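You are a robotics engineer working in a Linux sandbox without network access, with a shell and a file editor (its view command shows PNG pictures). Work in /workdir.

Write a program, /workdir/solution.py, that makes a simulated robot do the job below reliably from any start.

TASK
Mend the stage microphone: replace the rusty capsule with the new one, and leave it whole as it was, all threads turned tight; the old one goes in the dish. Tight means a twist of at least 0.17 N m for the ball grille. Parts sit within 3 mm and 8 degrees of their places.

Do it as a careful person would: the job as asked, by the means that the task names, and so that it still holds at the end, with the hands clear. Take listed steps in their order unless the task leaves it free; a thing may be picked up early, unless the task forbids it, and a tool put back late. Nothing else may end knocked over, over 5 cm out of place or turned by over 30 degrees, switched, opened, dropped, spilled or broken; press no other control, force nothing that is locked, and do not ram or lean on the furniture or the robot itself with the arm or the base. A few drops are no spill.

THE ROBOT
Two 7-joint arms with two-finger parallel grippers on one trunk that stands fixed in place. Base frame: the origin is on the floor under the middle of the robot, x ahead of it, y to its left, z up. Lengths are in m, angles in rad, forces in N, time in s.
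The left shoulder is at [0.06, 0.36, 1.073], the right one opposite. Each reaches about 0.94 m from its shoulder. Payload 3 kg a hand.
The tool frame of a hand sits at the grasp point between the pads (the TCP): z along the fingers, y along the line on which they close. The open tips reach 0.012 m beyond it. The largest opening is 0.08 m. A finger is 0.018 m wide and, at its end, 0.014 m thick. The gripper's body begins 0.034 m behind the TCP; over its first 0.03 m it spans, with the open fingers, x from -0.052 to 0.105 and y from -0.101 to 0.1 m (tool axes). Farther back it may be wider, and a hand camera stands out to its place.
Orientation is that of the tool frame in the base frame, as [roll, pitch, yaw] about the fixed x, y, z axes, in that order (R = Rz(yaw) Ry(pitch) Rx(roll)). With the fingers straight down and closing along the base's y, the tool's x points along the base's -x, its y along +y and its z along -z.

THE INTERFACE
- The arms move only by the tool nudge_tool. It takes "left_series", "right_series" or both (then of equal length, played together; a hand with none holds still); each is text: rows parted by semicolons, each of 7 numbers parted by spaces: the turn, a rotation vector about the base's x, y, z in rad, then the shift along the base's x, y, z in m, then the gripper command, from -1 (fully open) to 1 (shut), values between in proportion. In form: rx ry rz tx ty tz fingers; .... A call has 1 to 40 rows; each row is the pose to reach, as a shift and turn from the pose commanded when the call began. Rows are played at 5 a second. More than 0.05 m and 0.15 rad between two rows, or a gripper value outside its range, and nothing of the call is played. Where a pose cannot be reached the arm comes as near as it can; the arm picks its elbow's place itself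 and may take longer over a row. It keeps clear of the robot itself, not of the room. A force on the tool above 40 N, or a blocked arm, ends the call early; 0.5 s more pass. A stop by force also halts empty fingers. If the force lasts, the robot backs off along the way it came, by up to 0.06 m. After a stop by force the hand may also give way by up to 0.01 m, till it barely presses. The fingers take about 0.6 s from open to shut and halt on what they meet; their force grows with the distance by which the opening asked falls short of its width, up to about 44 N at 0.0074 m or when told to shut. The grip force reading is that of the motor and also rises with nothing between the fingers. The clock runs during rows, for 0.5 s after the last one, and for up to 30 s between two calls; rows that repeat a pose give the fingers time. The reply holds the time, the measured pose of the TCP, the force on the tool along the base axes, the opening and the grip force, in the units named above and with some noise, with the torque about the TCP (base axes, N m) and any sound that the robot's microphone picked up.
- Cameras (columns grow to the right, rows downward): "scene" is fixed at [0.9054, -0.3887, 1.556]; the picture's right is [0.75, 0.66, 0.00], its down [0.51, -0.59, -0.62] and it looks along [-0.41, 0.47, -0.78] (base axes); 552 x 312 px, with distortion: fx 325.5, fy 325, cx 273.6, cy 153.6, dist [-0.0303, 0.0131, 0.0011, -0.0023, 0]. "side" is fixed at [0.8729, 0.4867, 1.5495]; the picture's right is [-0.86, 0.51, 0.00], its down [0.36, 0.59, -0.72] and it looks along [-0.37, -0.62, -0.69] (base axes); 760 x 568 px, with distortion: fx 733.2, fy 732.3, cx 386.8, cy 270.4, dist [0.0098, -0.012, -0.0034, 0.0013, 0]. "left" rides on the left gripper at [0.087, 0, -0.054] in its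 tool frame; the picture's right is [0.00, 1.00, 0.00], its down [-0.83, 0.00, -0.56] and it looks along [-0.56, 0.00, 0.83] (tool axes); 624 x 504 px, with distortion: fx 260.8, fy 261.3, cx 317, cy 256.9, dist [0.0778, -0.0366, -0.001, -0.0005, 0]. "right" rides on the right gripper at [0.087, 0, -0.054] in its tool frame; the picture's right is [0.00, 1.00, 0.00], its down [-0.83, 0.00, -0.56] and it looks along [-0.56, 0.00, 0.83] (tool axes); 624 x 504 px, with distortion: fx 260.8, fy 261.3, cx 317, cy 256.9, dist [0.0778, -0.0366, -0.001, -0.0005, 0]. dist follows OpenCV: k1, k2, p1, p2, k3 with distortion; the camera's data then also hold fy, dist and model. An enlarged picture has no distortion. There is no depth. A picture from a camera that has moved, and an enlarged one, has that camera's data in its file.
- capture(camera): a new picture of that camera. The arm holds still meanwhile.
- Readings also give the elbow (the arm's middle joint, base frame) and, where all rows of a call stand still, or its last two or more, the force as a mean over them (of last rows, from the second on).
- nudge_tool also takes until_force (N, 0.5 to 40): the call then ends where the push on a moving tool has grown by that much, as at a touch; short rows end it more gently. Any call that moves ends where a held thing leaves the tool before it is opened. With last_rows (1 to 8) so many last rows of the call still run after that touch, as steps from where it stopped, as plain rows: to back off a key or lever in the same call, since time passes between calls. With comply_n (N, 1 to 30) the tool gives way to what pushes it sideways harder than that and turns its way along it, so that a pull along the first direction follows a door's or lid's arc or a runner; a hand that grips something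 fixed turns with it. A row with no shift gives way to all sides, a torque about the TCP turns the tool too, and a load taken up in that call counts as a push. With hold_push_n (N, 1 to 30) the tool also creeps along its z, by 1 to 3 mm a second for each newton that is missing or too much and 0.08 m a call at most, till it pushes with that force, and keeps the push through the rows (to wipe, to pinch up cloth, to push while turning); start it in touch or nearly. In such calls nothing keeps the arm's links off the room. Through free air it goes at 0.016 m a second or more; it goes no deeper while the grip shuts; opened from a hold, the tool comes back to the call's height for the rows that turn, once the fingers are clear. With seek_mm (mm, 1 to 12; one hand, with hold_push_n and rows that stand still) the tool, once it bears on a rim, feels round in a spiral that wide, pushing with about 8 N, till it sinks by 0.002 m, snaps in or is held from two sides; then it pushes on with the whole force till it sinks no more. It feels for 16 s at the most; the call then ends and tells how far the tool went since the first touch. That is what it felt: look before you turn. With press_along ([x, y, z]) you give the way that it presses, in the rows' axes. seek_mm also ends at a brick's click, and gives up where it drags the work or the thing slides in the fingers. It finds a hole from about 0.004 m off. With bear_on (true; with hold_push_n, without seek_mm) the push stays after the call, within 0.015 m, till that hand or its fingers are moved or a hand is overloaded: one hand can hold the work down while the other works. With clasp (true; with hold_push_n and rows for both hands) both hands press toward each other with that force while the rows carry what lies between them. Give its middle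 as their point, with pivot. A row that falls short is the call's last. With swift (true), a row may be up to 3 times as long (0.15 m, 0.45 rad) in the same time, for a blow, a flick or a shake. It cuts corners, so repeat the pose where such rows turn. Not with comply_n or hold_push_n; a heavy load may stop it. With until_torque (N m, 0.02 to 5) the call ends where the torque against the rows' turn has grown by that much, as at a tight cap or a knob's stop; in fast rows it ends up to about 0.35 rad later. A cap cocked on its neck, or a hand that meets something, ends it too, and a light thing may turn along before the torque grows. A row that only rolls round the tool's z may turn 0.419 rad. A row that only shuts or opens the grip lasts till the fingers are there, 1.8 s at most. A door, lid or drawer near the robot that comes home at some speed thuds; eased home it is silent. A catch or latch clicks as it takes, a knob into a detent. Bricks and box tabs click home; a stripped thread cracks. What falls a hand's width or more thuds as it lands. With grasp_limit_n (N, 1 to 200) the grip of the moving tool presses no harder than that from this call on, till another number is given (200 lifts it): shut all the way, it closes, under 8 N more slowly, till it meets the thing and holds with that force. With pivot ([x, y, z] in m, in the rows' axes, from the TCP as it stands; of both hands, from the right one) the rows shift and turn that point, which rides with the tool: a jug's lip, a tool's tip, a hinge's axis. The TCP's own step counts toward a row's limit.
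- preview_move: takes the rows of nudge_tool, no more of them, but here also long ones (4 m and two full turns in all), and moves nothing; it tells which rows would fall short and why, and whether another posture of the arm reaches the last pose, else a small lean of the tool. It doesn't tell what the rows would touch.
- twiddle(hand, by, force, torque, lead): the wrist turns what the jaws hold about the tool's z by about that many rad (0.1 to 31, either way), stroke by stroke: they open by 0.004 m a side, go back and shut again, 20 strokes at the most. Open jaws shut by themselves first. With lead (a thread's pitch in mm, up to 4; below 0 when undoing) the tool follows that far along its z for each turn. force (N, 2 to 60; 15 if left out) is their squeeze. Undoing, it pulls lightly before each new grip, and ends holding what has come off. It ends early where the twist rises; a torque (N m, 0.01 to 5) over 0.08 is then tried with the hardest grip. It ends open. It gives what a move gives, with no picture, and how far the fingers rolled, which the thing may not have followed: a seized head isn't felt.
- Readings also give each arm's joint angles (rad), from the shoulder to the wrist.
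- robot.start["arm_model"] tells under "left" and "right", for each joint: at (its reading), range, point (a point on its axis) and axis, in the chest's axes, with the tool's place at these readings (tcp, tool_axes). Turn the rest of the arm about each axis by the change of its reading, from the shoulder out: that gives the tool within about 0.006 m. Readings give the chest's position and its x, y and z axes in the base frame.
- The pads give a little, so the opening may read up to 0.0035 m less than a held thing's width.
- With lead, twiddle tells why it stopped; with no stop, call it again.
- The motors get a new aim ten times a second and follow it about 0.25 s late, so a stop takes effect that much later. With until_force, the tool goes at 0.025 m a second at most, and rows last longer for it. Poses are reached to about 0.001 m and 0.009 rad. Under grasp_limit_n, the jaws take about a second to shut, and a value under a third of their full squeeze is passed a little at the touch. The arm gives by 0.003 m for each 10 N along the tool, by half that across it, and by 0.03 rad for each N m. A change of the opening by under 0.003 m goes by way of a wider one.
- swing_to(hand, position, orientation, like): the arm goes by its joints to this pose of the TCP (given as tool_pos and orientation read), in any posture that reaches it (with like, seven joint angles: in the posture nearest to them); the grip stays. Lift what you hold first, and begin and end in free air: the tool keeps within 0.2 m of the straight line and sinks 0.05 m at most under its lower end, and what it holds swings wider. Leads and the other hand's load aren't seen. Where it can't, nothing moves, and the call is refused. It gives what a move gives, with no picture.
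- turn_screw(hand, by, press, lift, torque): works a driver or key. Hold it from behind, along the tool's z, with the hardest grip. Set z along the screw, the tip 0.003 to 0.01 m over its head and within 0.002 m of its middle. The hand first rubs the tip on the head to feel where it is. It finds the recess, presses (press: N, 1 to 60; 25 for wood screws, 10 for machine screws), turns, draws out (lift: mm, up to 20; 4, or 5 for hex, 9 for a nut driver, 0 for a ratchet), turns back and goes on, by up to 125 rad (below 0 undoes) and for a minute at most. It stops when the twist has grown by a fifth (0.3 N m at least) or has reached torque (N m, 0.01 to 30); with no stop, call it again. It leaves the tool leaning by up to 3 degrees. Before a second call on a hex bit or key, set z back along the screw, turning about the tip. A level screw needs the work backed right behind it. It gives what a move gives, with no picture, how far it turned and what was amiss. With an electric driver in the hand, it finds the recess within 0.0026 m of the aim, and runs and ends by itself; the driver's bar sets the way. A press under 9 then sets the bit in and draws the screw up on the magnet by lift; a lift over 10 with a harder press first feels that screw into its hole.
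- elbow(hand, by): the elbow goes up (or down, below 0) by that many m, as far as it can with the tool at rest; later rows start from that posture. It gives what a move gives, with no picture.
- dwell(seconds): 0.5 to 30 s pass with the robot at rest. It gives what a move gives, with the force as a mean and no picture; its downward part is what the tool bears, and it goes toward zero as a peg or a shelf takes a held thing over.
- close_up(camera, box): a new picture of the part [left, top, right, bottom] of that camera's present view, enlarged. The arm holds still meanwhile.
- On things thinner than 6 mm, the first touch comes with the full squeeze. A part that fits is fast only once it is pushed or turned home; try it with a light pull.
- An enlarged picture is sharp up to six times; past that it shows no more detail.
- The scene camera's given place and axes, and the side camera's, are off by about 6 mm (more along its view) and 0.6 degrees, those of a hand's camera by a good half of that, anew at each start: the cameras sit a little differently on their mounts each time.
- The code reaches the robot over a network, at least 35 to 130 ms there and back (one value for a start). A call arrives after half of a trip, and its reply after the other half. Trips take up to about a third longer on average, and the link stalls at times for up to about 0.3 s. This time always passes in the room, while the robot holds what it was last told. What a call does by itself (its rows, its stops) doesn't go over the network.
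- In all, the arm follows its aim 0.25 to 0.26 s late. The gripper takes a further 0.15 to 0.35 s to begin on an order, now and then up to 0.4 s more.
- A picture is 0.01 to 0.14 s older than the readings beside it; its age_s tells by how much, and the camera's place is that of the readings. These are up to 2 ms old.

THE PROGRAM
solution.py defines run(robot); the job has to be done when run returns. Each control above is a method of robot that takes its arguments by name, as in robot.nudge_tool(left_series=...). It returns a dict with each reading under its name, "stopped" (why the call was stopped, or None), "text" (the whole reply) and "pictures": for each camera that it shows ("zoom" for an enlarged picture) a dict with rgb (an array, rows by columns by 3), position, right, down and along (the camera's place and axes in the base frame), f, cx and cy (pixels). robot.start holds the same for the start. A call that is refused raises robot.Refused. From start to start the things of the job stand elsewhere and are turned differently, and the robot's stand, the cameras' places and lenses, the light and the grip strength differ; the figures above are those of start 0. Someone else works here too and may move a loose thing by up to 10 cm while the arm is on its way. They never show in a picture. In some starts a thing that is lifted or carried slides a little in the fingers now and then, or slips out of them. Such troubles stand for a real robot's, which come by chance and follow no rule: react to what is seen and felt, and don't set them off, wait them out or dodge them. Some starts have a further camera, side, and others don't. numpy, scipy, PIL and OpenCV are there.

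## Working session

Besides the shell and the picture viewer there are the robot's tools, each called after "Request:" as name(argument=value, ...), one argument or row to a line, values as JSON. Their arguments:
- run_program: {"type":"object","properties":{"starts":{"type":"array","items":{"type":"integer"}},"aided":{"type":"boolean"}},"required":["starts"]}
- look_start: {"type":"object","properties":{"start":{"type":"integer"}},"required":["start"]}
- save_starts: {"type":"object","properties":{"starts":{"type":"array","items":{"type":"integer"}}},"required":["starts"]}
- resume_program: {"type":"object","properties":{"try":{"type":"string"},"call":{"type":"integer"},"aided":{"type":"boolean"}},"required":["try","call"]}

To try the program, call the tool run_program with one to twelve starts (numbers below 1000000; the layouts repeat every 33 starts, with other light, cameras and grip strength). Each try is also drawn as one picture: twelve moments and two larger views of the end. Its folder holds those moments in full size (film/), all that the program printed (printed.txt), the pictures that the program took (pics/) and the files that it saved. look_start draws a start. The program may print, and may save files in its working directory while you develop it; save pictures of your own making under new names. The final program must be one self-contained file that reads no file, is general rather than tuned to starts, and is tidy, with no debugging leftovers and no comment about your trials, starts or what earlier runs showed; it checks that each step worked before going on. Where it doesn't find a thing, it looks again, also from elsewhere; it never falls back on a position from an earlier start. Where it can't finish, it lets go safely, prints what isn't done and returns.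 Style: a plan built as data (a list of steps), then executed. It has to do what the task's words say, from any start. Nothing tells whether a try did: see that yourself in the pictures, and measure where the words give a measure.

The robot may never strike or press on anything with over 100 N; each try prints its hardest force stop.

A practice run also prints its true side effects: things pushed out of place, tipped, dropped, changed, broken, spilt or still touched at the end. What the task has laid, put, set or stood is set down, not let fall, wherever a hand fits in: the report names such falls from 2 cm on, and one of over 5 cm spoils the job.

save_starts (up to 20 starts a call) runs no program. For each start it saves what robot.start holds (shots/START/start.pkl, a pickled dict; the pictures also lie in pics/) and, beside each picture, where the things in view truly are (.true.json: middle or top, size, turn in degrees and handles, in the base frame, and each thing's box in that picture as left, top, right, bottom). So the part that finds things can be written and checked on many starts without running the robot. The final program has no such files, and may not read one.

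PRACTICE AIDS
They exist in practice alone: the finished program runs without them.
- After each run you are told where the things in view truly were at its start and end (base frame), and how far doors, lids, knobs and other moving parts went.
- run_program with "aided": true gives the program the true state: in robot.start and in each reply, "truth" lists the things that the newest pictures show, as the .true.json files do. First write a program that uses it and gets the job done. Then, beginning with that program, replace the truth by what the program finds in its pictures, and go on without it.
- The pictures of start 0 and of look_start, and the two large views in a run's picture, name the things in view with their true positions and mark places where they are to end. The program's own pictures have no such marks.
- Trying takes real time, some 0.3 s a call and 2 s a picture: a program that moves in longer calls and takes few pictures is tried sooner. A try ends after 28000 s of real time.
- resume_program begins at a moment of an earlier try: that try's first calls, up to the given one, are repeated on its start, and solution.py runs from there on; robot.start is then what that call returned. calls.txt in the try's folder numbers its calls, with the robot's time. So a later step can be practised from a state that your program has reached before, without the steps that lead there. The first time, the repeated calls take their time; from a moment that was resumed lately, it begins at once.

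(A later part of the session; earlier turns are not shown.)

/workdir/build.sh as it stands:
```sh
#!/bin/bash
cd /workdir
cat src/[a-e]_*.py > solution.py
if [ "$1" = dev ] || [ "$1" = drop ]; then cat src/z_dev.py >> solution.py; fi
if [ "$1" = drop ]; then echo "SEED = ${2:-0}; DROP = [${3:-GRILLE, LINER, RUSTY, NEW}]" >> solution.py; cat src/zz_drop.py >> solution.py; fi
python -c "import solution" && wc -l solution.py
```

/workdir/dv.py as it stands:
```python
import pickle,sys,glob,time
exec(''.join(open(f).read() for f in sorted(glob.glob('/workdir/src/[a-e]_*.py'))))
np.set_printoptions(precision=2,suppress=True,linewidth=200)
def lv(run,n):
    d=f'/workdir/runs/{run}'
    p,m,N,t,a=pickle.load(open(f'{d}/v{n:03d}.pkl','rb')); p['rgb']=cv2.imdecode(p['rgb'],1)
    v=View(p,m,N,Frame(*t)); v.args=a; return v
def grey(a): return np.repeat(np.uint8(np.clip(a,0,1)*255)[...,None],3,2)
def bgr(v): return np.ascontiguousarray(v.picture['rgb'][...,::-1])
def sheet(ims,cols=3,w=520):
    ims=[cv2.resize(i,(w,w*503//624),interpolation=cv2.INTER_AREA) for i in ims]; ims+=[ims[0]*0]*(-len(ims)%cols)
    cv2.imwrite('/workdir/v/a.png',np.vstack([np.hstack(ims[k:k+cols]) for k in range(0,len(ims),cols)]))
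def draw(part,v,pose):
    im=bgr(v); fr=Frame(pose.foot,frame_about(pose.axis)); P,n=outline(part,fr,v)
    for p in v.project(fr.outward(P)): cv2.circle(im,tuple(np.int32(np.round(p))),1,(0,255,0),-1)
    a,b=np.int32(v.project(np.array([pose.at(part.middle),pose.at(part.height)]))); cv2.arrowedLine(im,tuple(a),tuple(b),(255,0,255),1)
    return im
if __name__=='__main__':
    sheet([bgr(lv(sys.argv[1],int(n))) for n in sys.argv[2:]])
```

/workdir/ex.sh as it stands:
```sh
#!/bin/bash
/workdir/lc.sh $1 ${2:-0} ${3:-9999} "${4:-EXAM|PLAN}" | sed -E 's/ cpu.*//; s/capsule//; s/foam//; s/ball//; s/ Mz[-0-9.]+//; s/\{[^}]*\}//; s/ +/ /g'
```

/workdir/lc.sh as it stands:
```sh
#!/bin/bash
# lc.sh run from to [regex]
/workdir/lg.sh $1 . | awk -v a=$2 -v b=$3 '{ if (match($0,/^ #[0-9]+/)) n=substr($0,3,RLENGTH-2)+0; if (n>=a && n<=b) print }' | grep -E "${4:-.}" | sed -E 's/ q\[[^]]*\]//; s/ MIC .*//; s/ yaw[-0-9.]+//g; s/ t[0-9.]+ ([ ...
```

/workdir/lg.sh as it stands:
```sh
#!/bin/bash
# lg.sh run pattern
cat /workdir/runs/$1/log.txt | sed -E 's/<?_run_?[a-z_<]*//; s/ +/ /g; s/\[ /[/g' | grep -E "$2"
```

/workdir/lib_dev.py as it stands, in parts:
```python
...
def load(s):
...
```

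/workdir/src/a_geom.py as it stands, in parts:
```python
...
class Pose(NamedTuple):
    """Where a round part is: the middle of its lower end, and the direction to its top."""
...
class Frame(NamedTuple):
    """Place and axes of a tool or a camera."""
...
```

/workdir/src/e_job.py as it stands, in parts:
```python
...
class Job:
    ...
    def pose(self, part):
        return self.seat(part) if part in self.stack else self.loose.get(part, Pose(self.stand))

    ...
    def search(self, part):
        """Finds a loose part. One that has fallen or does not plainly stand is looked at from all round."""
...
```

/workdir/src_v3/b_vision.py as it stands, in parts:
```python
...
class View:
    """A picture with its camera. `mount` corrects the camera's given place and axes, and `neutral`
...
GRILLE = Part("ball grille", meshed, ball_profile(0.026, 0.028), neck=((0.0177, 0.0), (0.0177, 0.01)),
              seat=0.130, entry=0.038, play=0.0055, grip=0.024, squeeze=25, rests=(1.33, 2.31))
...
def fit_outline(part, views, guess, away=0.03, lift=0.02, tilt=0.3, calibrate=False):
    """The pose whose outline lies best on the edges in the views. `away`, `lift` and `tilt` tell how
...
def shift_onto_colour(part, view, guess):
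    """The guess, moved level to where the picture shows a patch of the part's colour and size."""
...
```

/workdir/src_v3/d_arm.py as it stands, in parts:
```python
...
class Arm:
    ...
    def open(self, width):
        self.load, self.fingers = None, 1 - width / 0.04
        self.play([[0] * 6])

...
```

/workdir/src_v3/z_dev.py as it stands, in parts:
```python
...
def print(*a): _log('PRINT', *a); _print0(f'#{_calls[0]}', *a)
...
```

Request:
run_program(
  starts=[100,101,102,103,104,105,106,107,108,109,110,111],
)

```text
start 100: the program ran to its end; ended at 785 s after 402 calls; force stops 0; side effects: none; picture: runs/036_start100/film.png
truly, at the start (base frame, m): stage microphone handle middle [0.785, 0.199, 0.82], turned -117.0 degrees; new capsule middle [0.786, 0.039, 0.766], turned -22.0 degrees; ball grille middle [0.785, 0.199, 0.907], turned -117.0 degrees; scrap top [0.84, -0.095, 0.754], turned -90.0 degrees
truly, at the end (base frame, m): stage microphone handle middle [0.784, 0.199, 0.82], turned -118.0 degrees; new capsule middle [0.784, 0.199, 0.897], turned -11.0 degrees; ball grille middle [0.784, 0.199, 0.907], turned -48.0 degrees; rusty capsule middle [0.828, -0.086, 0.766], turned -120.0 degrees; scrap top [0.844, -0.088, 0.754], turned -90.0 degrees
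truly, parts that move: charger switch turns from -12 (shut) to 12 (open) degrees: -12 at the start, -12 to -12 on the way, -12 at the end; second spring contact slides from 0 (shut) to 4 (open) mm: -0 at the start, -0 to -0 on the way, -0 at the end; first spring contact slides from 0 (shut) to 4 (open) mm: -0 at the start, -0 to -0 on the way, -0 at the end; copy button slides from 0 (shut) to 2 (open) mm: -0 at the start, -0 to -0 on the way, -0 at the end; top drawer unit drawer slides from 0 (shut) to 405 (open) mm: 0 at the start, 0 to 0 on the way, 0 at the end; dock switch turns from -12 (shut) to 12 (open) degrees: -12 at the start, -12 to -12 on the way, -12 at the end
While trying to put the rusty capsule in the dish: no hand can bring the rusty capsule to its place.
The ball grille was tightened with 0.32 N m.
The microphone is mended, and the rusty capsule is in the dish.

start 101: the program ran to its end; ended at 437 s after 236 calls; force stops 0; side effects: none; picture: runs/036_start101/film.png
truly, at the start (base frame, m): stage microphone handle middle [0.775, 0.316, 0.82], turned -123.0 degrees; new capsule middle [0.854, 0.106, 0.766], turned 109.0 degrees; ball grille middle [0.775, 0.316, 0.907], turned -123.0 degrees; scrap top [0.679, 0.06, 0.754], turned 154.0 degrees
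truly, at the end (base frame, m): stage microphone handle middle [0.772, 0.332, 0.82], turned 83.0 degrees; new capsule middle [0.772, 0.332, 0.897], turned -23.0 degrees; ball grille middle [0.772, 0.332, 0.907], turned 178.0 degrees; rusty capsule middle [0.681, 0.059, 0.77], turned 44.0 degrees; scrap top [0.679, 0.06, 0.754], turned 154.0 degrees
truly, parts that move: charger switch turns from -12 (shut) to 12 (open) degrees: -12 at the start, -12 to -12 on the way, -12 at the end; first spring contact slides from 0 (shut) to 4 (open) mm: -0 at the start, -0 to -0 on the way, -0 at the end; second spring contact slides from 0 (shut) to 4 (open) mm: -0 at the start, -0 to -0 on the way, -0 at the end; top drawer unit drawer slides from 0 (shut) to 405 (open) mm: 0 at the start, 0 to 0 on the way, 0 at the end
While trying to set the grille aside: the ball grille is not where it was.
The ball grille was tightened with 0.35 N m.
The microphone is mended, and the rusty capsule is in the dish.

start 102: the program ran to its end; ended at 395 s after 211 calls; force stops 0; side effects: none; picture: runs/036_start102/film.png
truly, at the start (base frame, m): stage microphone handle middle [0.773, 0.223, 0.82], turned -57.0 degrees; new capsule middle [0.73, 0.085, 0.766], turned 48.0 degrees; ball grille middle [0.773, 0.223, 0.907], turned -57.0 degrees; scrap top [0.79, -0.045, 0.754], turned -90.0 degrees; dish middle [0.79, -0.045, 0.761], turned -90.0 degrees
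truly, at the end (base frame, m): stage microphone handle middle [0.774, 0.222, 0.82], turned -66.0 degrees; new capsule middle [0.775, 0.222, 0.897], turned 10.0 degrees; ball grille middle [0.774, 0.222, 0.907], turned 53.0 degrees; rusty capsule middle [0.774, -0.039, 0.77], turned -71.0 degrees; scrap top [0.79, -0.045, 0.754], turned -90.0 degrees
truly, parts that move: charger switch turns from -12 (shut) to 12 (open) degrees: -12 at the start, -12 to -12 on the way, -12 at the end; second spring contact slides from 0 (shut) to 4 (open) mm: -0 at the start, -0 to -0 on the way, -0 at the end; first spring contact slides from 0 (shut) to 4 (open) mm: -0 at the start, -0 to -0 on the way, -0 at the end; copy button slides from 0 (shut) to 2 (open) mm: -0 at the start, -0 to -0 on the way, -0 at the end; top drawer unit drawer slides from 0 (shut) to 405 (open) mm: 0 at the start, 0 to 0 on the way, 0 at the end
The ball grille was tightened with 0.37 N m.
The microphone is mended, and the rusty capsule is in the dish.

start 103: the program ran to its end; ended at 390 s after 209 calls; force stops 0; side effects: none; picture: runs/036_start103/film.png
truly, at the start (base frame, m): stage microphone handle middle [0.793, 0.164, 0.82], turned -120.0 degrees; new capsule middle [0.713, 0.053, 0.766], turned 165.0 degrees; ball grille middle [0.793, 0.164, 0.907], turned -120.0 degrees; scrap top [0.79, -0.045, 0.754], turned -90.0 degrees
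truly, at the end (base frame, m): stage microphone handle middle [0.792, 0.164, 0.82], turned -120.0 degrees; new capsule middle [0.792, 0.164, 0.897], turned 150.0 degrees; ball grille middle [0.792, 0.164, 0.907], turned -35.0 degrees; rusty capsule middle [0.773, -0.037, 0.77], turned -135.0 degrees; scrap top [0.79, -0.045, 0.754], turned -90.0 degrees
truly, parts that move: charger switch turns from -12 (shut) to 12 (open) degrees: -12 at the start, -12 to -12 on the way, -12 at the end; second spring contact slides from 0 (shut) to 4 (open) mm: -0 at the start, -0 to -0 on the way, -0 at the end; first spring contact slides from 0 (shut) to 4 (open) mm: -0 at the start, -0 to -0 on the way, -0 at the end; top drawer unit drawer slides from 0 (shut) to 405 (open) mm: 0 at the start, 0 to 0 on the way, 0 at the end
The ball grille was tightened with 0.36 N m.
The microphone is mended, and the rusty capsule is in the dish.

start 104: the program ran to its end; ended at 456 s after 243 calls; force stops 0; side effects: none; picture: runs/036_start104/film.png
truly, at the start (base frame, m): stage microphone handle middle [0.721, 0.093, 0.82], turned -124.0 degrees; new capsule middle [0.717, -0.04, 0.766], turned 146.0 degrees; ball grille middle [0.721, 0.093, 0.907], turned -124.0 degrees; scrap top [0.79, -0.145, 0.754], turned -90.0 degrees
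truly, at the end (base frame, m): stage microphone handle middle [0.722, 0.091, 0.82], turned -121.0 degrees; new capsule middle [0.722, 0.091, 0.897], turned 175.0 degrees; ball grille middle [0.722, 0.091, 0.907], turned -36.0 degrees; rusty capsule middle [0.779, -0.139, 0.766], turned 55.0 degrees; scrap top [0.79, -0.146, 0.754], turned -90.0 degrees
truly, parts that move: charger switch turns from -12 (shut) to 12 (open) degrees: -12 at the start, -12 to -12 on the way, -12 at the end; second spring contact slides from 0 (shut) to 4 (open) mm: -0 at the start, -0 to -0 on the way, -0 at the end; first spring contact slides from 0 (shut) to 4 (open) mm: -0 at the start, -0 to -0 on the way, -0 at the end; top drawer unit drawer slides from 0 (shut) to 405 (open) mm: 0 at the start, 0 to 0 on the way, 0 at the end
The ball grille was tightened with 0.29 N m.
The microphone is mended, and the rusty capsule is in the dish.

start 105: the program ran to its end; ended at 438 s after 222 calls; force stops 0; side effects: none; picture: runs/036_start105/film.png
truly, at the start (base frame, m): stage microphone handle middle [0.8, 0.098, 0.82], turned -90.0 degrees; new capsule middle [0.812, 0.006, 0.766], turned 166.0 degrees; ball grille middle [0.8, 0.098, 0.907], turned -90.0 degrees; scrap top [0.722, -0.047, 0.754], turned -180.0 degrees; dish middle [0.722, -0.047, 0.761], turned -180.0 degrees
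truly, at the end (base frame, m): stage microphone handle middle [0.801, 0.099, 0.82], turned -91.0 degrees; new capsule middle [0.801, 0.099, 0.897], turned 30.0 degrees; ball grille middle [0.801, 0.099, 0.907], turned -35.0 degrees; rusty capsule middle [0.724, -0.049, 0.77], turned -99.0 degrees; scrap top [0.722, -0.047, 0.754], turned -180.0 degrees
truly, parts that move: charger switch turns from -12 (shut) to 12 (open) degrees: -12 at the start, -12 to -12 on the way, -12 at the end; second spring contact slides from 0 (shut) to 4 (open) mm: -0 at the start, -0 to -0 on the way, -0 at the end; first spring contact slides from 0 (shut) to 4 (open) mm: -0 at the start, -0 to -0 on the way, -0 at the end; top drawer unit drawer slides from 0 (shut) to 405 (open) mm: 0 at the start, 0 to 0 on the way, 0 at the end
The ball grille was tightened with 0.34 N m.
The microphone is mended, and the rusty capsule is in the dish.

start 106: the program ran to its end; ended at 529 s after 263 calls; force stops 0; side effects: none; picture: runs/036_start106/film.png
truly, at the start (base frame, m): stage microphone handle middle [0.733, 0.075, 0.82], turned -66.0 degrees; new capsule middle [0.769, -0.078, 0.766], turned 10.0 degrees; ball grille middle [0.733, 0.075, 0.907], turned -66.0 degrees; scrap top [0.74, -0.195, 0.754], turned -90.0 degrees; dish middle [0.74, -0.195, 0.761], turned -90.0 degrees
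truly, at the end (base frame, m): stage microphone handle middle [0.732, 0.074, 0.82], turned -64.0 degrees; new capsule middle [0.731, 0.073, 0.897], turned 138.0 degrees; ball grille middle [0.732, 0.074, 0.907], turned 16.0 degrees; rusty capsule middle [0.726, -0.185, 0.77], turned -95.0 degrees; scrap top [0.74, -0.195, 0.754], turned -90.0 degrees
truly, parts that move: charger switch turns from -12 (shut) to 12 (open) degrees: -12 at the start, -12 to -12 on the way, -12 at the end; second spring contact slides from 0 (shut) to 4 (open) mm: -0 at the start, -0 to -0 on the way, -0 at the end; first spring contact slides from 0 (shut) to 4 (open) mm: -0 at the start, -0 to -0 on the way, -0 at the end; top drawer unit drawer slides from 0 (shut) to 405 (open) mm: 0 at the start, 0 to 0 on the way, 0 at the end; dock switch turns from -12 (shut) to 12 (open) degrees: -12 at the start, -12 to -12 on the way, -12 at the end
While trying to plug the new capsule in: the new capsule is not where it was.
The ball grille was tightened with 0.34 N m.
The microphone is mended, and the rusty capsule is in the dish.

start 107: the program ran to its end; ended at 391 s after 209 calls; force stops 0; side effects: none; picture: runs/036_start107/film.png
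truly, at the start (base frame, m): stage microphone handle middle [0.679, 0.226, 0.82], turned -88.0 degrees; new capsule middle [0.822, 0.133, 0.766], turned -166.0 degrees; ball grille middle [0.679, 0.226, 0.907], turned -88.0 degrees; scrap top [0.69, -0.045, 0.754], turned -90.0 degrees; dish middle [0.69, -0.045, 0.761], turned -90.0 degrees
truly, at the end (base frame, m): stage microphone handle middle [0.679, 0.226, 0.82], turned -89.0 degrees; new capsule middle [0.68, 0.226, 0.897], turned 134.0 degrees; ball grille middle [0.679, 0.226, 0.907], turned 19.0 degrees; rusty capsule middle [0.692, -0.046, 0.77], turned -58.0 degrees; scrap top [0.69, -0.045, 0.754], turned -90.0 degrees
truly, parts that move: charger switch turns from -12 (shut) to 12 (open) degrees: -12 at the start, -12 to -12 on the way, -12 at the end; second spring contact slides from 0 (shut) to 4 (open) mm: -0 at the start, -0 to -0 on the way, -0 at the end; first spring contact slides from 0 (shut) to 4 (open) mm: -0 at the start, -0 to -0 on the way, -0 at the end; copy button slides from 0 (shut) to 2 (open) mm: -0 at the start, -0 to -0 on the way, -0 at the end; top drawer unit drawer slides from 0 (shut) to 405 (open) mm: 0 at the start, 0 to 0 on the way, 0 at the end
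The ball grille was tightened with 0.56 N m.
The microphone is mended, and the rusty capsule is in the dish.

start 108: the program ran to its end; ended at 476 s after 253 calls; force stops 0; side effects: none; picture: runs/036_start108/film.png
truly, at the start (base frame, m): stage microphone handle middle [0.768, 0.089, 0.82], turned -42.0 degrees; new capsule middle [0.744, -0.056, 0.766], turned -165.0 degrees; ball grille middle [0.768, 0.089, 0.907], turned -42.0 degrees; scrap top [0.79, -0.145, 0.754], turned -90.0 degrees; dish middle [0.79, -0.145, 0.761], turned -90.0 degrees
truly, at the end (base frame, m): stage microphone handle middle [0.768, 0.09, 0.82], turned -42.0 degrees; new capsule middle [0.767, 0.09, 0.897], turned -121.0 degrees; ball grille middle [0.768, 0.09, 0.907], turned 42.0 degrees; rusty capsule middle [0.788, -0.145, 0.766], turned 53.0 degrees; scrap top [0.794, -0.148, 0.754], turned -90.0 degrees
truly, parts that move: charger switch turns from -12 (shut) to 12 (open) degrees: -12 at the start, -12 to -12 on the way, -12 at the end; second spring contact slides from 0 (shut) to 4 (open) mm: -0 at the start, -0 to -0 on the way, -0 at the end; first spring contact slides from 0 (shut) to 4 (open) mm: -0 at the start, -0 to -0 on the way, -0 at the end; top drawer unit drawer slides from 0 (shut) to 405 (open) mm: 0 at the start, 0 to 0 on the way, 0 at the end
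While trying to set the grille aside: the foam liner is not where it was.
The ball grille was tightened with 0.60 N m.
The microphone is mended, and the rusty capsule is in the dish.

start 109: the program ran to its end; ended at 410 s after 218 calls; force stops 0; side effects: none; picture: runs/036_start109/film.png
truly, at the start (base frame, m): stage microphone handle middle [0.664, 0.073, 0.82], turned -84.0 degrees; new capsule middle [0.794, 0.112, 0.766], turned 61.0 degrees; ball grille middle [0.664, 0.073, 0.907], turned -84.0 degrees; scrap top [0.728, -0.114, 0.754], turned 165.0 degrees; dish middle [0.728, -0.114, 0.761], turned 165.0 degrees
truly, at the end (base frame, m): stage microphone handle middle [0.663, 0.07, 0.82], turned -82.0 degrees; new capsule middle [0.663, 0.07, 0.897], turned 55.0 degrees; ball grille middle [0.663, 0.07, 0.907], turned -4.0 degrees; rusty capsule middle [0.72, -0.111, 0.77], turned -109.0 degrees; scrap top [0.728, -0.114, 0.754], turned 165.0 degrees
truly, parts that move: charger switch turns from -12 (shut) to 12 (open) degrees: -12 at the start, -12 to -12 on the way, -12 at the end; second spring contact slides from 0 (shut) to 4 (open) mm: -0 at the start, -0 to -0 on the way, -0 at the end; first spring contact slides from 0 (shut) to 4 (open) mm: -0 at the start, -0 to -0 on the way, -0 at the end; top drawer unit drawer slides from 0 (shut) to 405 (open) mm: 0 at the start, 0 to 0 on the way, 0 at the end
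The ball grille was tightened with 0.50 N m.
The microphone is mended, and the rusty capsule is in the dish.

start 110: the program ran to its end; ended at 402 s after 209 calls; force stops 0; side effects: none; picture: runs/036_start110/film.png
truly, at the start (base frame, m): stage microphone handle middle [0.801, 0.237, 0.82], turned -155.0 degrees; new capsule middle [0.684, 0.102, 0.766], turned 11.0 degrees; ball grille middle [0.801, 0.237, 0.907], turned -155.0 degrees; scrap top [0.79, 0.005, 0.754], turned -90.0 degrees
truly, at the end (base frame, m): stage microphone handle middle [0.802, 0.237, 0.82], turned -157.0 degrees; new capsule middle [0.803, 0.237, 0.897], turned 12.0 degrees; ball grille middle [0.802, 0.237, 0.907], turned -91.0 degrees; rusty capsule middle [0.793, 0.002, 0.77], turned 175.0 degrees; scrap top [0.79, 0.005, 0.754], turned -90.0 degrees
truly, parts that move: charger switch turns from -12 (shut) to 12 (open) degrees: -12 at the start, -12 to -12 on the way, -12 at the end; second spring contact slides from 0 (shut) to 4 (open) mm: -0 at the start, -0 to -0 on the way, -0 at the end; first spring contact slides from 0 (shut) to 4 (open) mm: -0 at the start, -0 to -0 on the way, -0 at the end; top drawer unit drawer slides from 0 (shut) to 405 (open) mm: 0 at the start, 0 to 0 on the way, 0 at the end
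The ball grille was tightened with 0.56 N m.
The microphone is mended, and the rusty capsule is in the dish.

start 111: the program ran to its end; ended at 412 s after 218 calls; force stops 0; side effects: none; picture: runs/036_start111/film.png
truly, at the start (base frame, m): stage microphone handle middle [0.763, 0.168, 0.82], turned -129.0 degrees; new capsule middle [0.708, -0.005, 0.766], turned 31.0 degrees; ball grille middle [0.763, 0.168, 0.907], turned -129.0 degrees; scrap top [0.74, -0.095, 0.754], turned -90.0 degrees; dish middle [0.74, -0.095, 0.761], turned -90.0 degrees; guitar pick middle [0.869, -0.069, 0.751], turned -90.0 degrees
truly, at the end (base frame, m): stage microphone handle middle [0.763, 0.168, 0.82], turned -129.0 degrees; new capsule middle [0.763, 0.168, 0.897], turned 78.0 degrees; ball grille middle [0.763, 0.168, 0.907], turned -22.0 degrees; rusty capsule middle [0.733, -0.091, 0.77], turned -156.0 degrees; scrap top [0.74, -0.095, 0.754], turned -90.0 degrees
truly, parts that move: charger switch turns from -12 (shut) to 12 (open) degrees: -12 at the start, -12 to -12 on the way, -12 at the end; second spring contact slides from 0 (shut) to 4 (open) mm: -0 at the start, -0 to -0 on the way, -0 at the end; first spring contact slides from 0 (shut) to 4 (open) mm: -0 at the start, -0 to -0 on the way, -0 at the end; top drawer unit drawer slides from 0 (shut) to 405 (open) mm: 0 at the start, 0 to 0 on the way, 0 at the end; copy button slides from 0 (shut) to 2 (open) mm: -0 at the start, -0 to -0 on the way, -0 at the end
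The ball grille was tightened with 0.34 N m.
The microphone is mended, and the rusty capsule is in the dish.
```

View /workdir/runs/036_start101/film.png

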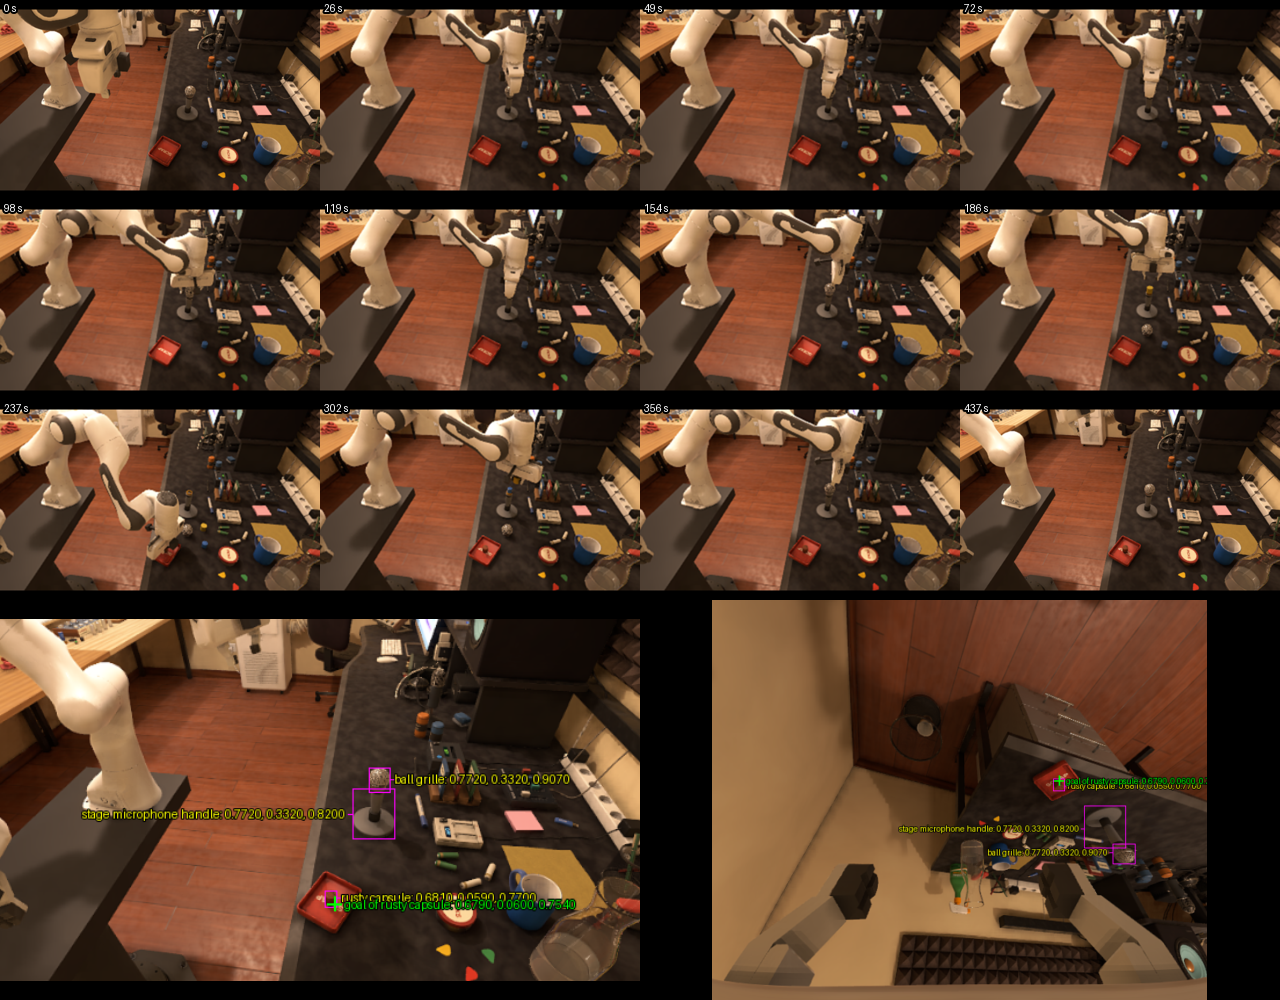

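```bash
cd /workdir && ./build.sh dev && ls runs/036_start101/pics | head -40 | tr '\n' ' '
```

```text
1466 solution.py
000_left.json 000_left.png 000_right.json 000_right.png 000_scene.json 000_scene.png 000_side.json 000_side.png 004_left.json 004_left.png 005_right.json 005_right.png 006_zoom.json 006_zoom.png 007_zoom.json 007_zoom.png 008_zoom.json 008_zoom.png 009_zoom.json 009_zoom.png 012_zoom.json 012_zoom.png 014_zoom.json 014_zoom.png 017_zoom.json 017_zoom.png 019_zoom.json 019_zoom.png 022_zoom.json 022_zoom.png 024_zoom.json 024_zoom.png 027_zoom.json 027_zoom.png 031_zoom.json 031_zoom.png 033_zoom.json 033_zoom.png 048_zoom.json 048_zoom.png 
```

Request:
run_program(
  starts=[100,101,108],
  aided=true,
)

```text
start 100: the program ran to its end; ended at 861 s after 429 calls; force stops 0; side effects: none; picture: runs/037_start100/film.png
truly, at the start (base frame, m): stage microphone handle middle [0.785, 0.199, 0.82], turned -117.0 degrees; new capsule middle [0.786, 0.039, 0.766], turned -22.0 degrees; ball grille middle [0.785, 0.199, 0.907], turned -117.0 degrees; scrap top [0.84, -0.095, 0.754], turned -90.0 degrees
truly, at the end (base frame, m): stage microphone handle middle [0.786, 0.2, 0.82], turned -120.0 degrees; new capsule middle [0.786, 0.2, 0.897], turned -25.0 degrees; ball grille middle [0.786, 0.2, 0.907], turned -40.0 degrees; rusty capsule middle [0.821, -0.097, 0.766], turned 58.0 degrees; scrap top [0.843, -0.09, 0.754], turned -90.0 degrees
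truly, parts that move: charger switch turns from -12 (shut) to 12 (open) degrees: -12 at the start, -12 to -12 on the way, -12 at the end; second spring contact slides from 0 (shut) to 4 (open) mm: -0 at the start, -0 to -0 on the way, -0 at the end; first spring contact slides from 0 (shut) to 4 (open) mm: -0 at the start, -0 to -0 on the way, -0 at the end; copy button slides from 0 (shut) to 2 (open) mm: -0 at the start, -0 to -0 on the way, -0 at the end; top drawer unit drawer slides from 0 (shut) to 405 (open) mm: 0 at the start, 0 to 0 on the way, 0 at the end; dock switch turns from -12 (shut) to 12 (open) degrees: -12 at the start, -12 to -12 on the way, -12 at the end
#197 While trying to put the rusty capsule in the dish: no hand can bring the rusty capsule to its place.
#400 The ball grille was tightened with 0.54 N m.
#429 The microphone is mended, and the rusty capsule is in the dish.

start 101: the program ran to its end; ended at 499 s after 291 calls; force stops 0; side effects: none; picture: runs/037_start101/film.png
truly, at the start (base frame, m): stage microphone handle middle [0.775, 0.316, 0.82], turned -123.0 degrees; new capsule middle [0.854, 0.106, 0.766], turned 109.0 degrees; ball grille middle [0.775, 0.316, 0.907], turned -123.0 degrees; scrap top [0.679, 0.06, 0.754], turned 154.0 degrees
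truly, at the end (base frame, m): stage microphone handle middle [0.776, 0.317, 0.82], turned -124.0 degrees; new capsule middle [0.775, 0.317, 0.897], turned 110.0 degrees; ball grille middle [0.776, 0.317, 0.907], turned -52.0 degrees; rusty capsule middle [0.672, 0.05, 0.766], turned 65.0 degrees; scrap top [0.673, 0.048, 0.754], turned 150.0 degrees
truly, parts that move: charger switch turns from -12 (shut) to 12 (open) degrees: -12 at the start, -12 to -12 on the way, -12 at the end; first spring contact slides from 0 (shut) to 4 (open) mm: -0 at the start, -0 to -0 on the way, -0 at the end; second spring contact slides from 0 (shut) to 4 (open) mm: -0 at the start, -0 to -0 on the way, -0 at the end; top drawer unit drawer slides from 0 (shut) to 405 (open) mm: 0 at the start, 0 to 0 on the way, 0 at the end; copy button slides from 0 (shut) to 2 (open) mm: -0 at the start, -0 to -0 on the way, -0 at the end; dock switch turns from -12 (shut) to 12 (open) degrees: -12 at the start, -12 to -12 on the way, -12 at the end
#105 While trying to put the rusty capsule in the dish: the rusty capsule has slipped out of the fingers.
#260 The ball grille was tightened with 0.55 N m.
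#291 The microphone is mended, and the rusty capsule is in the dish.

start 108: the program ran to its end; ended at 492 s after 265 calls; force stops 0; side effects: none; picture: runs/037_start108/film.png
truly, at the start (base frame, m): stage microphone handle middle [0.768, 0.089, 0.82], turned -42.0 degrees; new capsule middle [0.744, -0.056, 0.766], turned -165.0 degrees; ball grille middle [0.768, 0.089, 0.907], turned -42.0 degrees; scrap top [0.79, -0.145, 0.754], turned -90.0 degrees; dish middle [0.79, -0.145, 0.761], turned -90.0 degrees
truly, at the end (base frame, m): stage microphone handle middle [0.768, 0.089, 0.82], turned -41.0 degrees; new capsule middle [0.768, 0.089, 0.897], turned -120.0 degrees; ball grille middle [0.768, 0.089, 0.907], turned 67.0 degrees; rusty capsule middle [0.786, -0.144, 0.766], turned 53.0 degrees; scrap top [0.793, -0.147, 0.754], turned -90.0 degrees
truly, parts that move: charger switch turns from -12 (shut) to 12 (open) degrees: -12 at the start, -12 to -12 on the way, -12 at the end; second spring contact slides from 0 (shut) to 4 (open) mm: -0 at the start, -0 to -0 on the way, -0 at the end; first spring contact slides from 0 (shut) to 4 (open) mm: -0 at the start, -0 to -0 on the way, -0 at the end; top drawer unit drawer slides from 0 (shut) to 405 (open) mm: 0 at the start, 0 to 0 on the way, 0 at the end
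#76 While trying to set the grille aside: the foam liner is not where it was.
#235 The ball grille was tightened with 0.35 N m.
#265 The microphone is mended, and the rusty capsule is in the dish.
```

```bash
cd /workdir && ./ex.sh 037_start100 90 320 'PLAN|EXAM|open<let_go' | sed -E 's/ err.*//; s/views [0-9]+ [0-9]+//' | cut -c1-130; echo; grep -nE "^ *(3[0-9]|4[0-9]|5[0-9]|6[0-9]|7[0-9]|8[0-9])\b" runs/036_start101/calls.txt | sed -E 's/^[0-9]+://; s/"?left_series"?[=:] ?["'"'"'][^"'"'"']*["'"'"']//' | cut -c1-90 | head -3
```

```text
 #100 l open<let_go<set_down<set_aside n1 p[757.8 448.6 767.2]
 PLAN rusty left in_hand [-0. 0. -1.] lean0 camz0.00 direct False cost0.0 4.2
 #114 l open<let_go<set_down<fetch<discard n1 p[839.9 410.9 775.8]
 EXAMINE rusty  [839.29 410.31 766.53] [0. 0. 1.] tilt0 TRUE [838. 411. 766.] z0.75 tilt0
 PLAN rusty left in_hand [-0. 0. -1.] lean0 camz0.00 direct False cost1.0 12.0
 #138 l open<let_go<set_down<fetch<discard n1 p[839.6 411.9 775.6]
 EXAMINE rusty  [839.67 411.32 766.54] [0. 0. 1.] tilt0 TRUE [839. 412. 766.] z0.75 tilt0
 PLAN rusty left in_hand [-0. 0. -1.] lean0 camz0.00 direct False cost1.0 12.1
 #162 l open<let_go<set_down<fetch<discard n1 p[839. 414.3 775.5]
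 EXAMINE rusty  [839.09 413.67 766. ] [0. 0. 1.] tilt0 TRUE [838. 414. 766.] z0.75 tilt0
 PLAN rusty left in_hand [-0. 0. -1.] lean0 camz0.00 direct False cost1.0 12.1
 #186 l open<let_go<set_down<fetch<discard n1 p[839.2 414.2 774.9]
 EXAMINE rusty  [839.73 413.76 765.98] [0. 0. 1.] tilt0 TRUE [839. 414. 766.] z0.75 tilt0
 EXAMINE rusty  [839.78 413.76 766.39] [0. 0. 1.] tilt0 TRUE [839. 414. 766.] z0.75 tilt0
 PLAN rusty left in_hand [-0. 0. -1.] lean0 camz0.00 direct False cost0.2 4.2
 #242 l open<let_go<set_down<fetch<discard n1 p[750.3 546.5 774.6]
 EXAMINE rusty  [751.38 545.73 765.93] [0. 0. 1.] tilt0 TRUE [750. 546. 766.] z0.75 tilt0
 PLAN rusty left in_hand [0.5 0. -0.87] lean30 camz0.50 direct True cost1.1 4.6
 #274 l open<let_go<set_down<fetch<discard n1 p[750.1 545.6 774.1]
 EXAMINE rusty  [751.28 545.77 766.06] [0. 0. 1.] tilt0 TRUE [750. 547. 766.] z0.75 tilt0
 PLAN rusty left in_hand [-0.5 0. -0.87] lean30 camz-0.50 direct True cost1.2 8.9
 #300 l open<let_go<set_down<discard n1 p[823.5 -82.9 778.8]
 PLAN new left in_hand [-0.17 0. -0.98] lean10 camz-0.17 direct True cost1.1 1.3
 #315 l open<let_go<mount n1 p[785.4 198.3 905.1]
 PLAN liner left in_hand [-0. 0. -1.] lean0 camz0.00 direct True cost1.0 3.5

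30 52.9 s nudge_tool
31 55.7 s nudge_tool
32 59.6 s nudge_tool
```

```bash
cd /workdir && cat > t_a.py <<'EOF'
from dv import *
import json
ims=[]
for f in sorted(glob.glob('runs/036_start101/pics/*_zoom.json')):
    n=int(f.split('/')[-1][:3])
    if not 28<n<110: continue
    p=json.load(open(f)); p=p.get('camera',p); p['rgb']=cv2.imread(f[:-4]+'png')[...,::-1]
    v=View(p,np.zeros(6),np.zeros(2),Frame(np.zeros(3),np.eye(3)))
    g=Pose(np.array([.775,.316,.88])); ft=fit_outline(GRILLE,[v],shift_onto_colour(GRILLE,v,g),tilt=1e-3)
    print(n,np.round(ft.pose.foot*1e3),'q%.2f'%ft.quality,'cam',np.round(v.camera.origin*1e3))
EOF
python t_a.py; sed -n 28,92p runs/036_start101/calls.txt | awk '{printf "%s:%s%s ", $1,$2,substr($4,1,1)}'; echo; ./lg.sh 037_start101 'unscrew' | grep -E "roll<unscrew|move<unscrew" | sed -E 's/ q\[[^]]*\]//; s/ err\[[^]]*\]//; s/\{.*\}//; s/ t[0-9.]+ l//' | cut -c1-150 | head -12
```

```text
31 [770. 317. 883.] q0.67 cam [ 688.  325. 1029.]
33 [779. 316. 883.] q0.78 cam [ 858.  296. 1027.]
48 [779. 317. 884.] q0.68 cam [860. 311. 964.]
60 [774. 316. 880.] q0.31 cam [861. 309. 964.]
71 [760. 320. 880.] q0.38 cam [860. 309. 965.]
83 [773. 316. 879.] q0.31 cam [861. 307. 963.]
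98 [768. 333. 888.] q0.65 cam [ 709.  320. 1039.]
105 [768. 333. 888.] q0.61 cam [ 706.  335. 1040.]
28:49.2n 29:50.9n 30:52.9n 31:55.7n 32:59.6n 33:60.8n 34:63.5n 35:64.6n 36:65.8n 37:69.2n 38:69.2c 39:70.7n 40:72.4n 41:76.7n 42:77.9n 43:79.5n 44:80.7n 45:81.8n 46:85.2n 47:85.3c 48:86.7n 49:88.2n 50:92.5n 51:93.7n 52:95.5n 53:96.6n 54:97.8n 55:101.2n 56:101.2c 57:102.7n 58:104.3n 59:108.7n 60:109.8n 61:113.0n 62:114.1n 63:115.3n 64:118.7n 65:118.8c 66:120.3n 67:122.1n 68:127.1n 69:128.2n 70:131.6n 71:133.4n 72:135.2n 73:136.4n 74:138.5n 75:143.1n 76:143.8n 77:144.0c 78:147.7n 79:147.8c 80:147.8c 81:150.2n 82:153.7n 83:153.7c 84:157.7n 85:159.3n 86:163.5n 87:163.5c 88:165.8n 89:165.9c 90:170.2n 91:170.2c 92:173.9n 
 #30 move<unscrew n7 p[774.6 316. 907.3] F[-2.2 -1.9 4.3] Mz0.0 w0.051 MIC [775. 316. 820.] z0.75 tilt0 yaw-123.0
 #31 roll<unscrew n11 p[775.6 316.2 905.7] F[-0.6 -3.7 2.9] Mz-0.03 w0.0498 MIC [776. 316. 820.] z0.75 tilt0 yaw-122.0
 #32 roll<unscrew n17 p[775.8 316.6 906.2] F[0.7 0.4 6.1] Mz0.0 w0.0498  MIC [776. 316. 820.] z0.75 tilt0 yaw-122.0
 #33 move<unscrew n3 p[775.7 316.6 906.2] F[3. 0.3 1.6] Mz0.0 w0.0498 MIC [776. 316. 820.] z0.75 tilt0 yaw-122.0
 #34 move<unscrew n14 p[775.7 316.7 906.2] F[2.4 -0.1 0.1] Mz-0.03 w0.0498  MIC [776. 316. 820.] z0.75 tilt0 yaw-122.0
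 #36 move<unscrew n3 p[773.9 316.7 911.4] F[0. 0.7 0.3] Mz0.01 w0.0676 MIC [776. 316. 820.] z0.75 tilt0 yaw-122.0
 #41 roll<unscrew n18 p[775.4 318.2 911. ] F[-3.3 -0.5 7.4] Mz-0.03 w0.0511  MIC [776. 317. 820.] z0.75 tilt0 yaw-122.0
 #42 move<unscrew n3 p[775.4 318.2 911. ] F[-1.9 1.7 2.8] Mz0.02 w0.0511 MIC [776. 317. 820.] z0.75 tilt0 yaw-122.0
 #43 move<unscrew n14 p[775.4 318.2 911. ] F[-0.3 3. -0.4] Mz0.0 w0.0511  MIC [776. 317. 820.] z0.75 tilt0 yaw-122.0
 #45 move<unscrew n3 p[776.8 316.6 911.1] F[0.7 -0.2 -1. ] Mz-0.04 w0.0669 MIC [776. 317. 820.] z0.75 tilt0 yaw-122.0
 #50 roll<unscrew n18 p[776.2 316. 909.5] F[0. -0.1 6.4] Mz0.01 w0.0512  MIC [776. 317. 820.] z0.75 tilt0 yaw-122.0
 #51 move<unscrew n3 p[776.2 316. 909.5] F[3.2 -1.1 1.9] Mz-0.01 w0.0512 MIC [776. 317. 820.] z0.75 tilt0 yaw-122.0
```

```bash
cd /workdir && cat > t_a.py <<'EOF'
import re,glob,numpy as np
from collections import Counter
C=Counter(); odd=[]
for f in sorted(glob.glob('runs/0[23]*/log.txt')):
    L=[l for l in open(f) if re.search(r' l (move|roll)<unscrew',l)]; seq=[]
    for a,b in zip(L,L[1:]):
        if "until_force" in b and 'grip_grille' not in b:
            z=lambda l: float(re.search(r' p\[(.*?)\]',l)[1].split()[2]); F=lambda l: float(re.search(r' F\[(.*?)\]',l)[1].split()[2])
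            t=lambda l: float(re.search(r' t([0-9.]+) ',l)[1])
            seq.append((round(z(b)-z(a),1),F(a),F(b),round(t(b)-t(a),1)))
    if seq:
        C[len(seq)]+=1
        if any(s[0]>1.0 or s[3]>2.4 for s in seq[:-1]) or len(seq)!=4: odd.append((f[5:-8],[(s[0],s[1],s[2],s[3]) for s in seq if s[0]>0.6 or s[3]>2.4],len(seq)))
    M=[abs(float(re.search(r'Mz(\S+)',l)[1])) for l in L if 'roll<unscrew' in l and 'hold_push' in l]
    if M and max(M)>0.09: print(f,M)
print(C); print(len(odd)); print(*odd[:14],sep='\n')
EOF
python t_a.py; ./lc.sh 037_start101 98 106 'move|shut|MEAS|travel' | sed -E 's/ err.*F\[/ F[/' | cut -c1-170;  ./lc.sh 037_start108 70 76 'fit foam|MEAS|view' | cut -c1-170
```

```text
Counter({4: 39, 5: 2})
12
('022_start18', [(0.2, 2.3, 0.7, 2.6), (5.8, 2.6, 0.3, 3.4)], 4)
('022_start25', [(0.0, 1.3, -0.3, 2.5), (6.6, 2.6, -0.3, 3.4)], 4)
('024_start17', [(0.0, 1.6, 0.3, 2.7), (6.1, -0.5, 0.6, 3.4)], 4)
('028_start27', [(3.2, 0.0, -0.4, 1.7), (6.6, 2.4, -1.0, 3.3)], 5)
('028_start29', [(0.0, -0.1, -0.4, 2.5), (6.3, -0.5, -0.5, 3.6)], 4)
('028_start30', [(0.0, 2.2, 0.5, 2.9), (5.3, 1.7, 0.4, 3.4)], 4)
('029_start30', [(0.1, 1.9, -0.5, 2.7), (0.1, 1.5, 0.1, 2.5), (5.8, 0.9, 0.5, 3.4)], 4)
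('030_start3', [(0.9, 0.7, -1.3, 3.3), (5.4, 3.3, -0.4, 3.4)], 4)
('030_start5', [(2.1, 3.0, -0.8, 2.2), (6.4, 1.3, -0.6, 3.3)], 5)
('030_start9', [(0.2, 0.4, -0.2, 2.6), (7.2, 1.9, -0.2, 3.5)], 4)
('031_start3', [(0.2, -0.8, 0.4, 2.5), (0.6, 1.1, 0.8, 2.6), (6.0, 2.1, -0.7, 3.3)], 4)
('037_start100', [(0.0, 0.9, 0.2, 2.7), (5.2, 2.8, -0.3, 3.4)], 4)
 #98 l travel<inspect<pick<fetch<discard n14 p[777.3 316.4 967.8] F[-0.4 1. -0.1] Mz-0.02 w0.0343
 MEASURE inspect<pick<fetch<discard rusty capsule [775.74 317.58 896.37] z880.1 tilt1.0 TRUE [776. 316. 897.] z0.88 tilt0
 #100 l move<pick<fetch<discard n15 p[775.5 318.2 905.7] F[1.1 0.1 -0.5] Mz0.01 w0.0343 {'until_force': 4}
 #101 l shut<pick<fetch<discard n1 p[775.6 317.3 905.9] F[-0.1 -2.9 1.1] Mz-0.02 w0.0229 {'grasp_limit_n': 20}
 #102 l move<lift<pick<fetch<discard n8 p[775.3 319.3 922.6] F[0.3 -0.2 -0.2] Mz0.0 w0.0229 [775. 319. 913.] z0.896 tilt0
 MEASURE measure_load<has_slid<lift<pick<fetch<discar rusty capsule [775.38 319.96 912.99] z896.7 tilt0.2 TRUE [775. 319. 913.] z0.897 tilt0
 #105 l open<play<travel<discard n1 p[722.5 176.7 996.7] F[0. -0.4 0.8] Mz0.0 w0.0341
 #105 l travel<discard n18 p[722.5 176.7 996.7] F[0. -0.4 0.8] Mz0.0 w0.0341
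 #106 l travel<park<survey n14 p[460. 328.9 1204. ] F[0.8 0.3 -0.9] Mz-0.02 w0.0341
 #70 view 18 left close_up
 MEASURE measure_load<has_slid<lift<pick<fetch<set_as ball grille [766.55 86.11 954.82] z927.8 tilt1.0 TRUE [767. 86. 955.] z0.928 tilt0
 #72 view 19 left close_up
 fit foam liner guess [766.6 88.62 889. ] [0. 0. 1.] -> [766.24 90.62 881.71] [0.01 -0.17 0.99] q0.26 
 fit foam liner guess [784.54 62.24 889. ] [0. 0. 1.] -> [785.14 54.32 878.02] [0.14 0.18 0.98] q0.00 
 MEASURE inspect<lift<pick<fetch<set_aside foam liner None TRUE [767. 88. 972.] z0.955 tilt7
```

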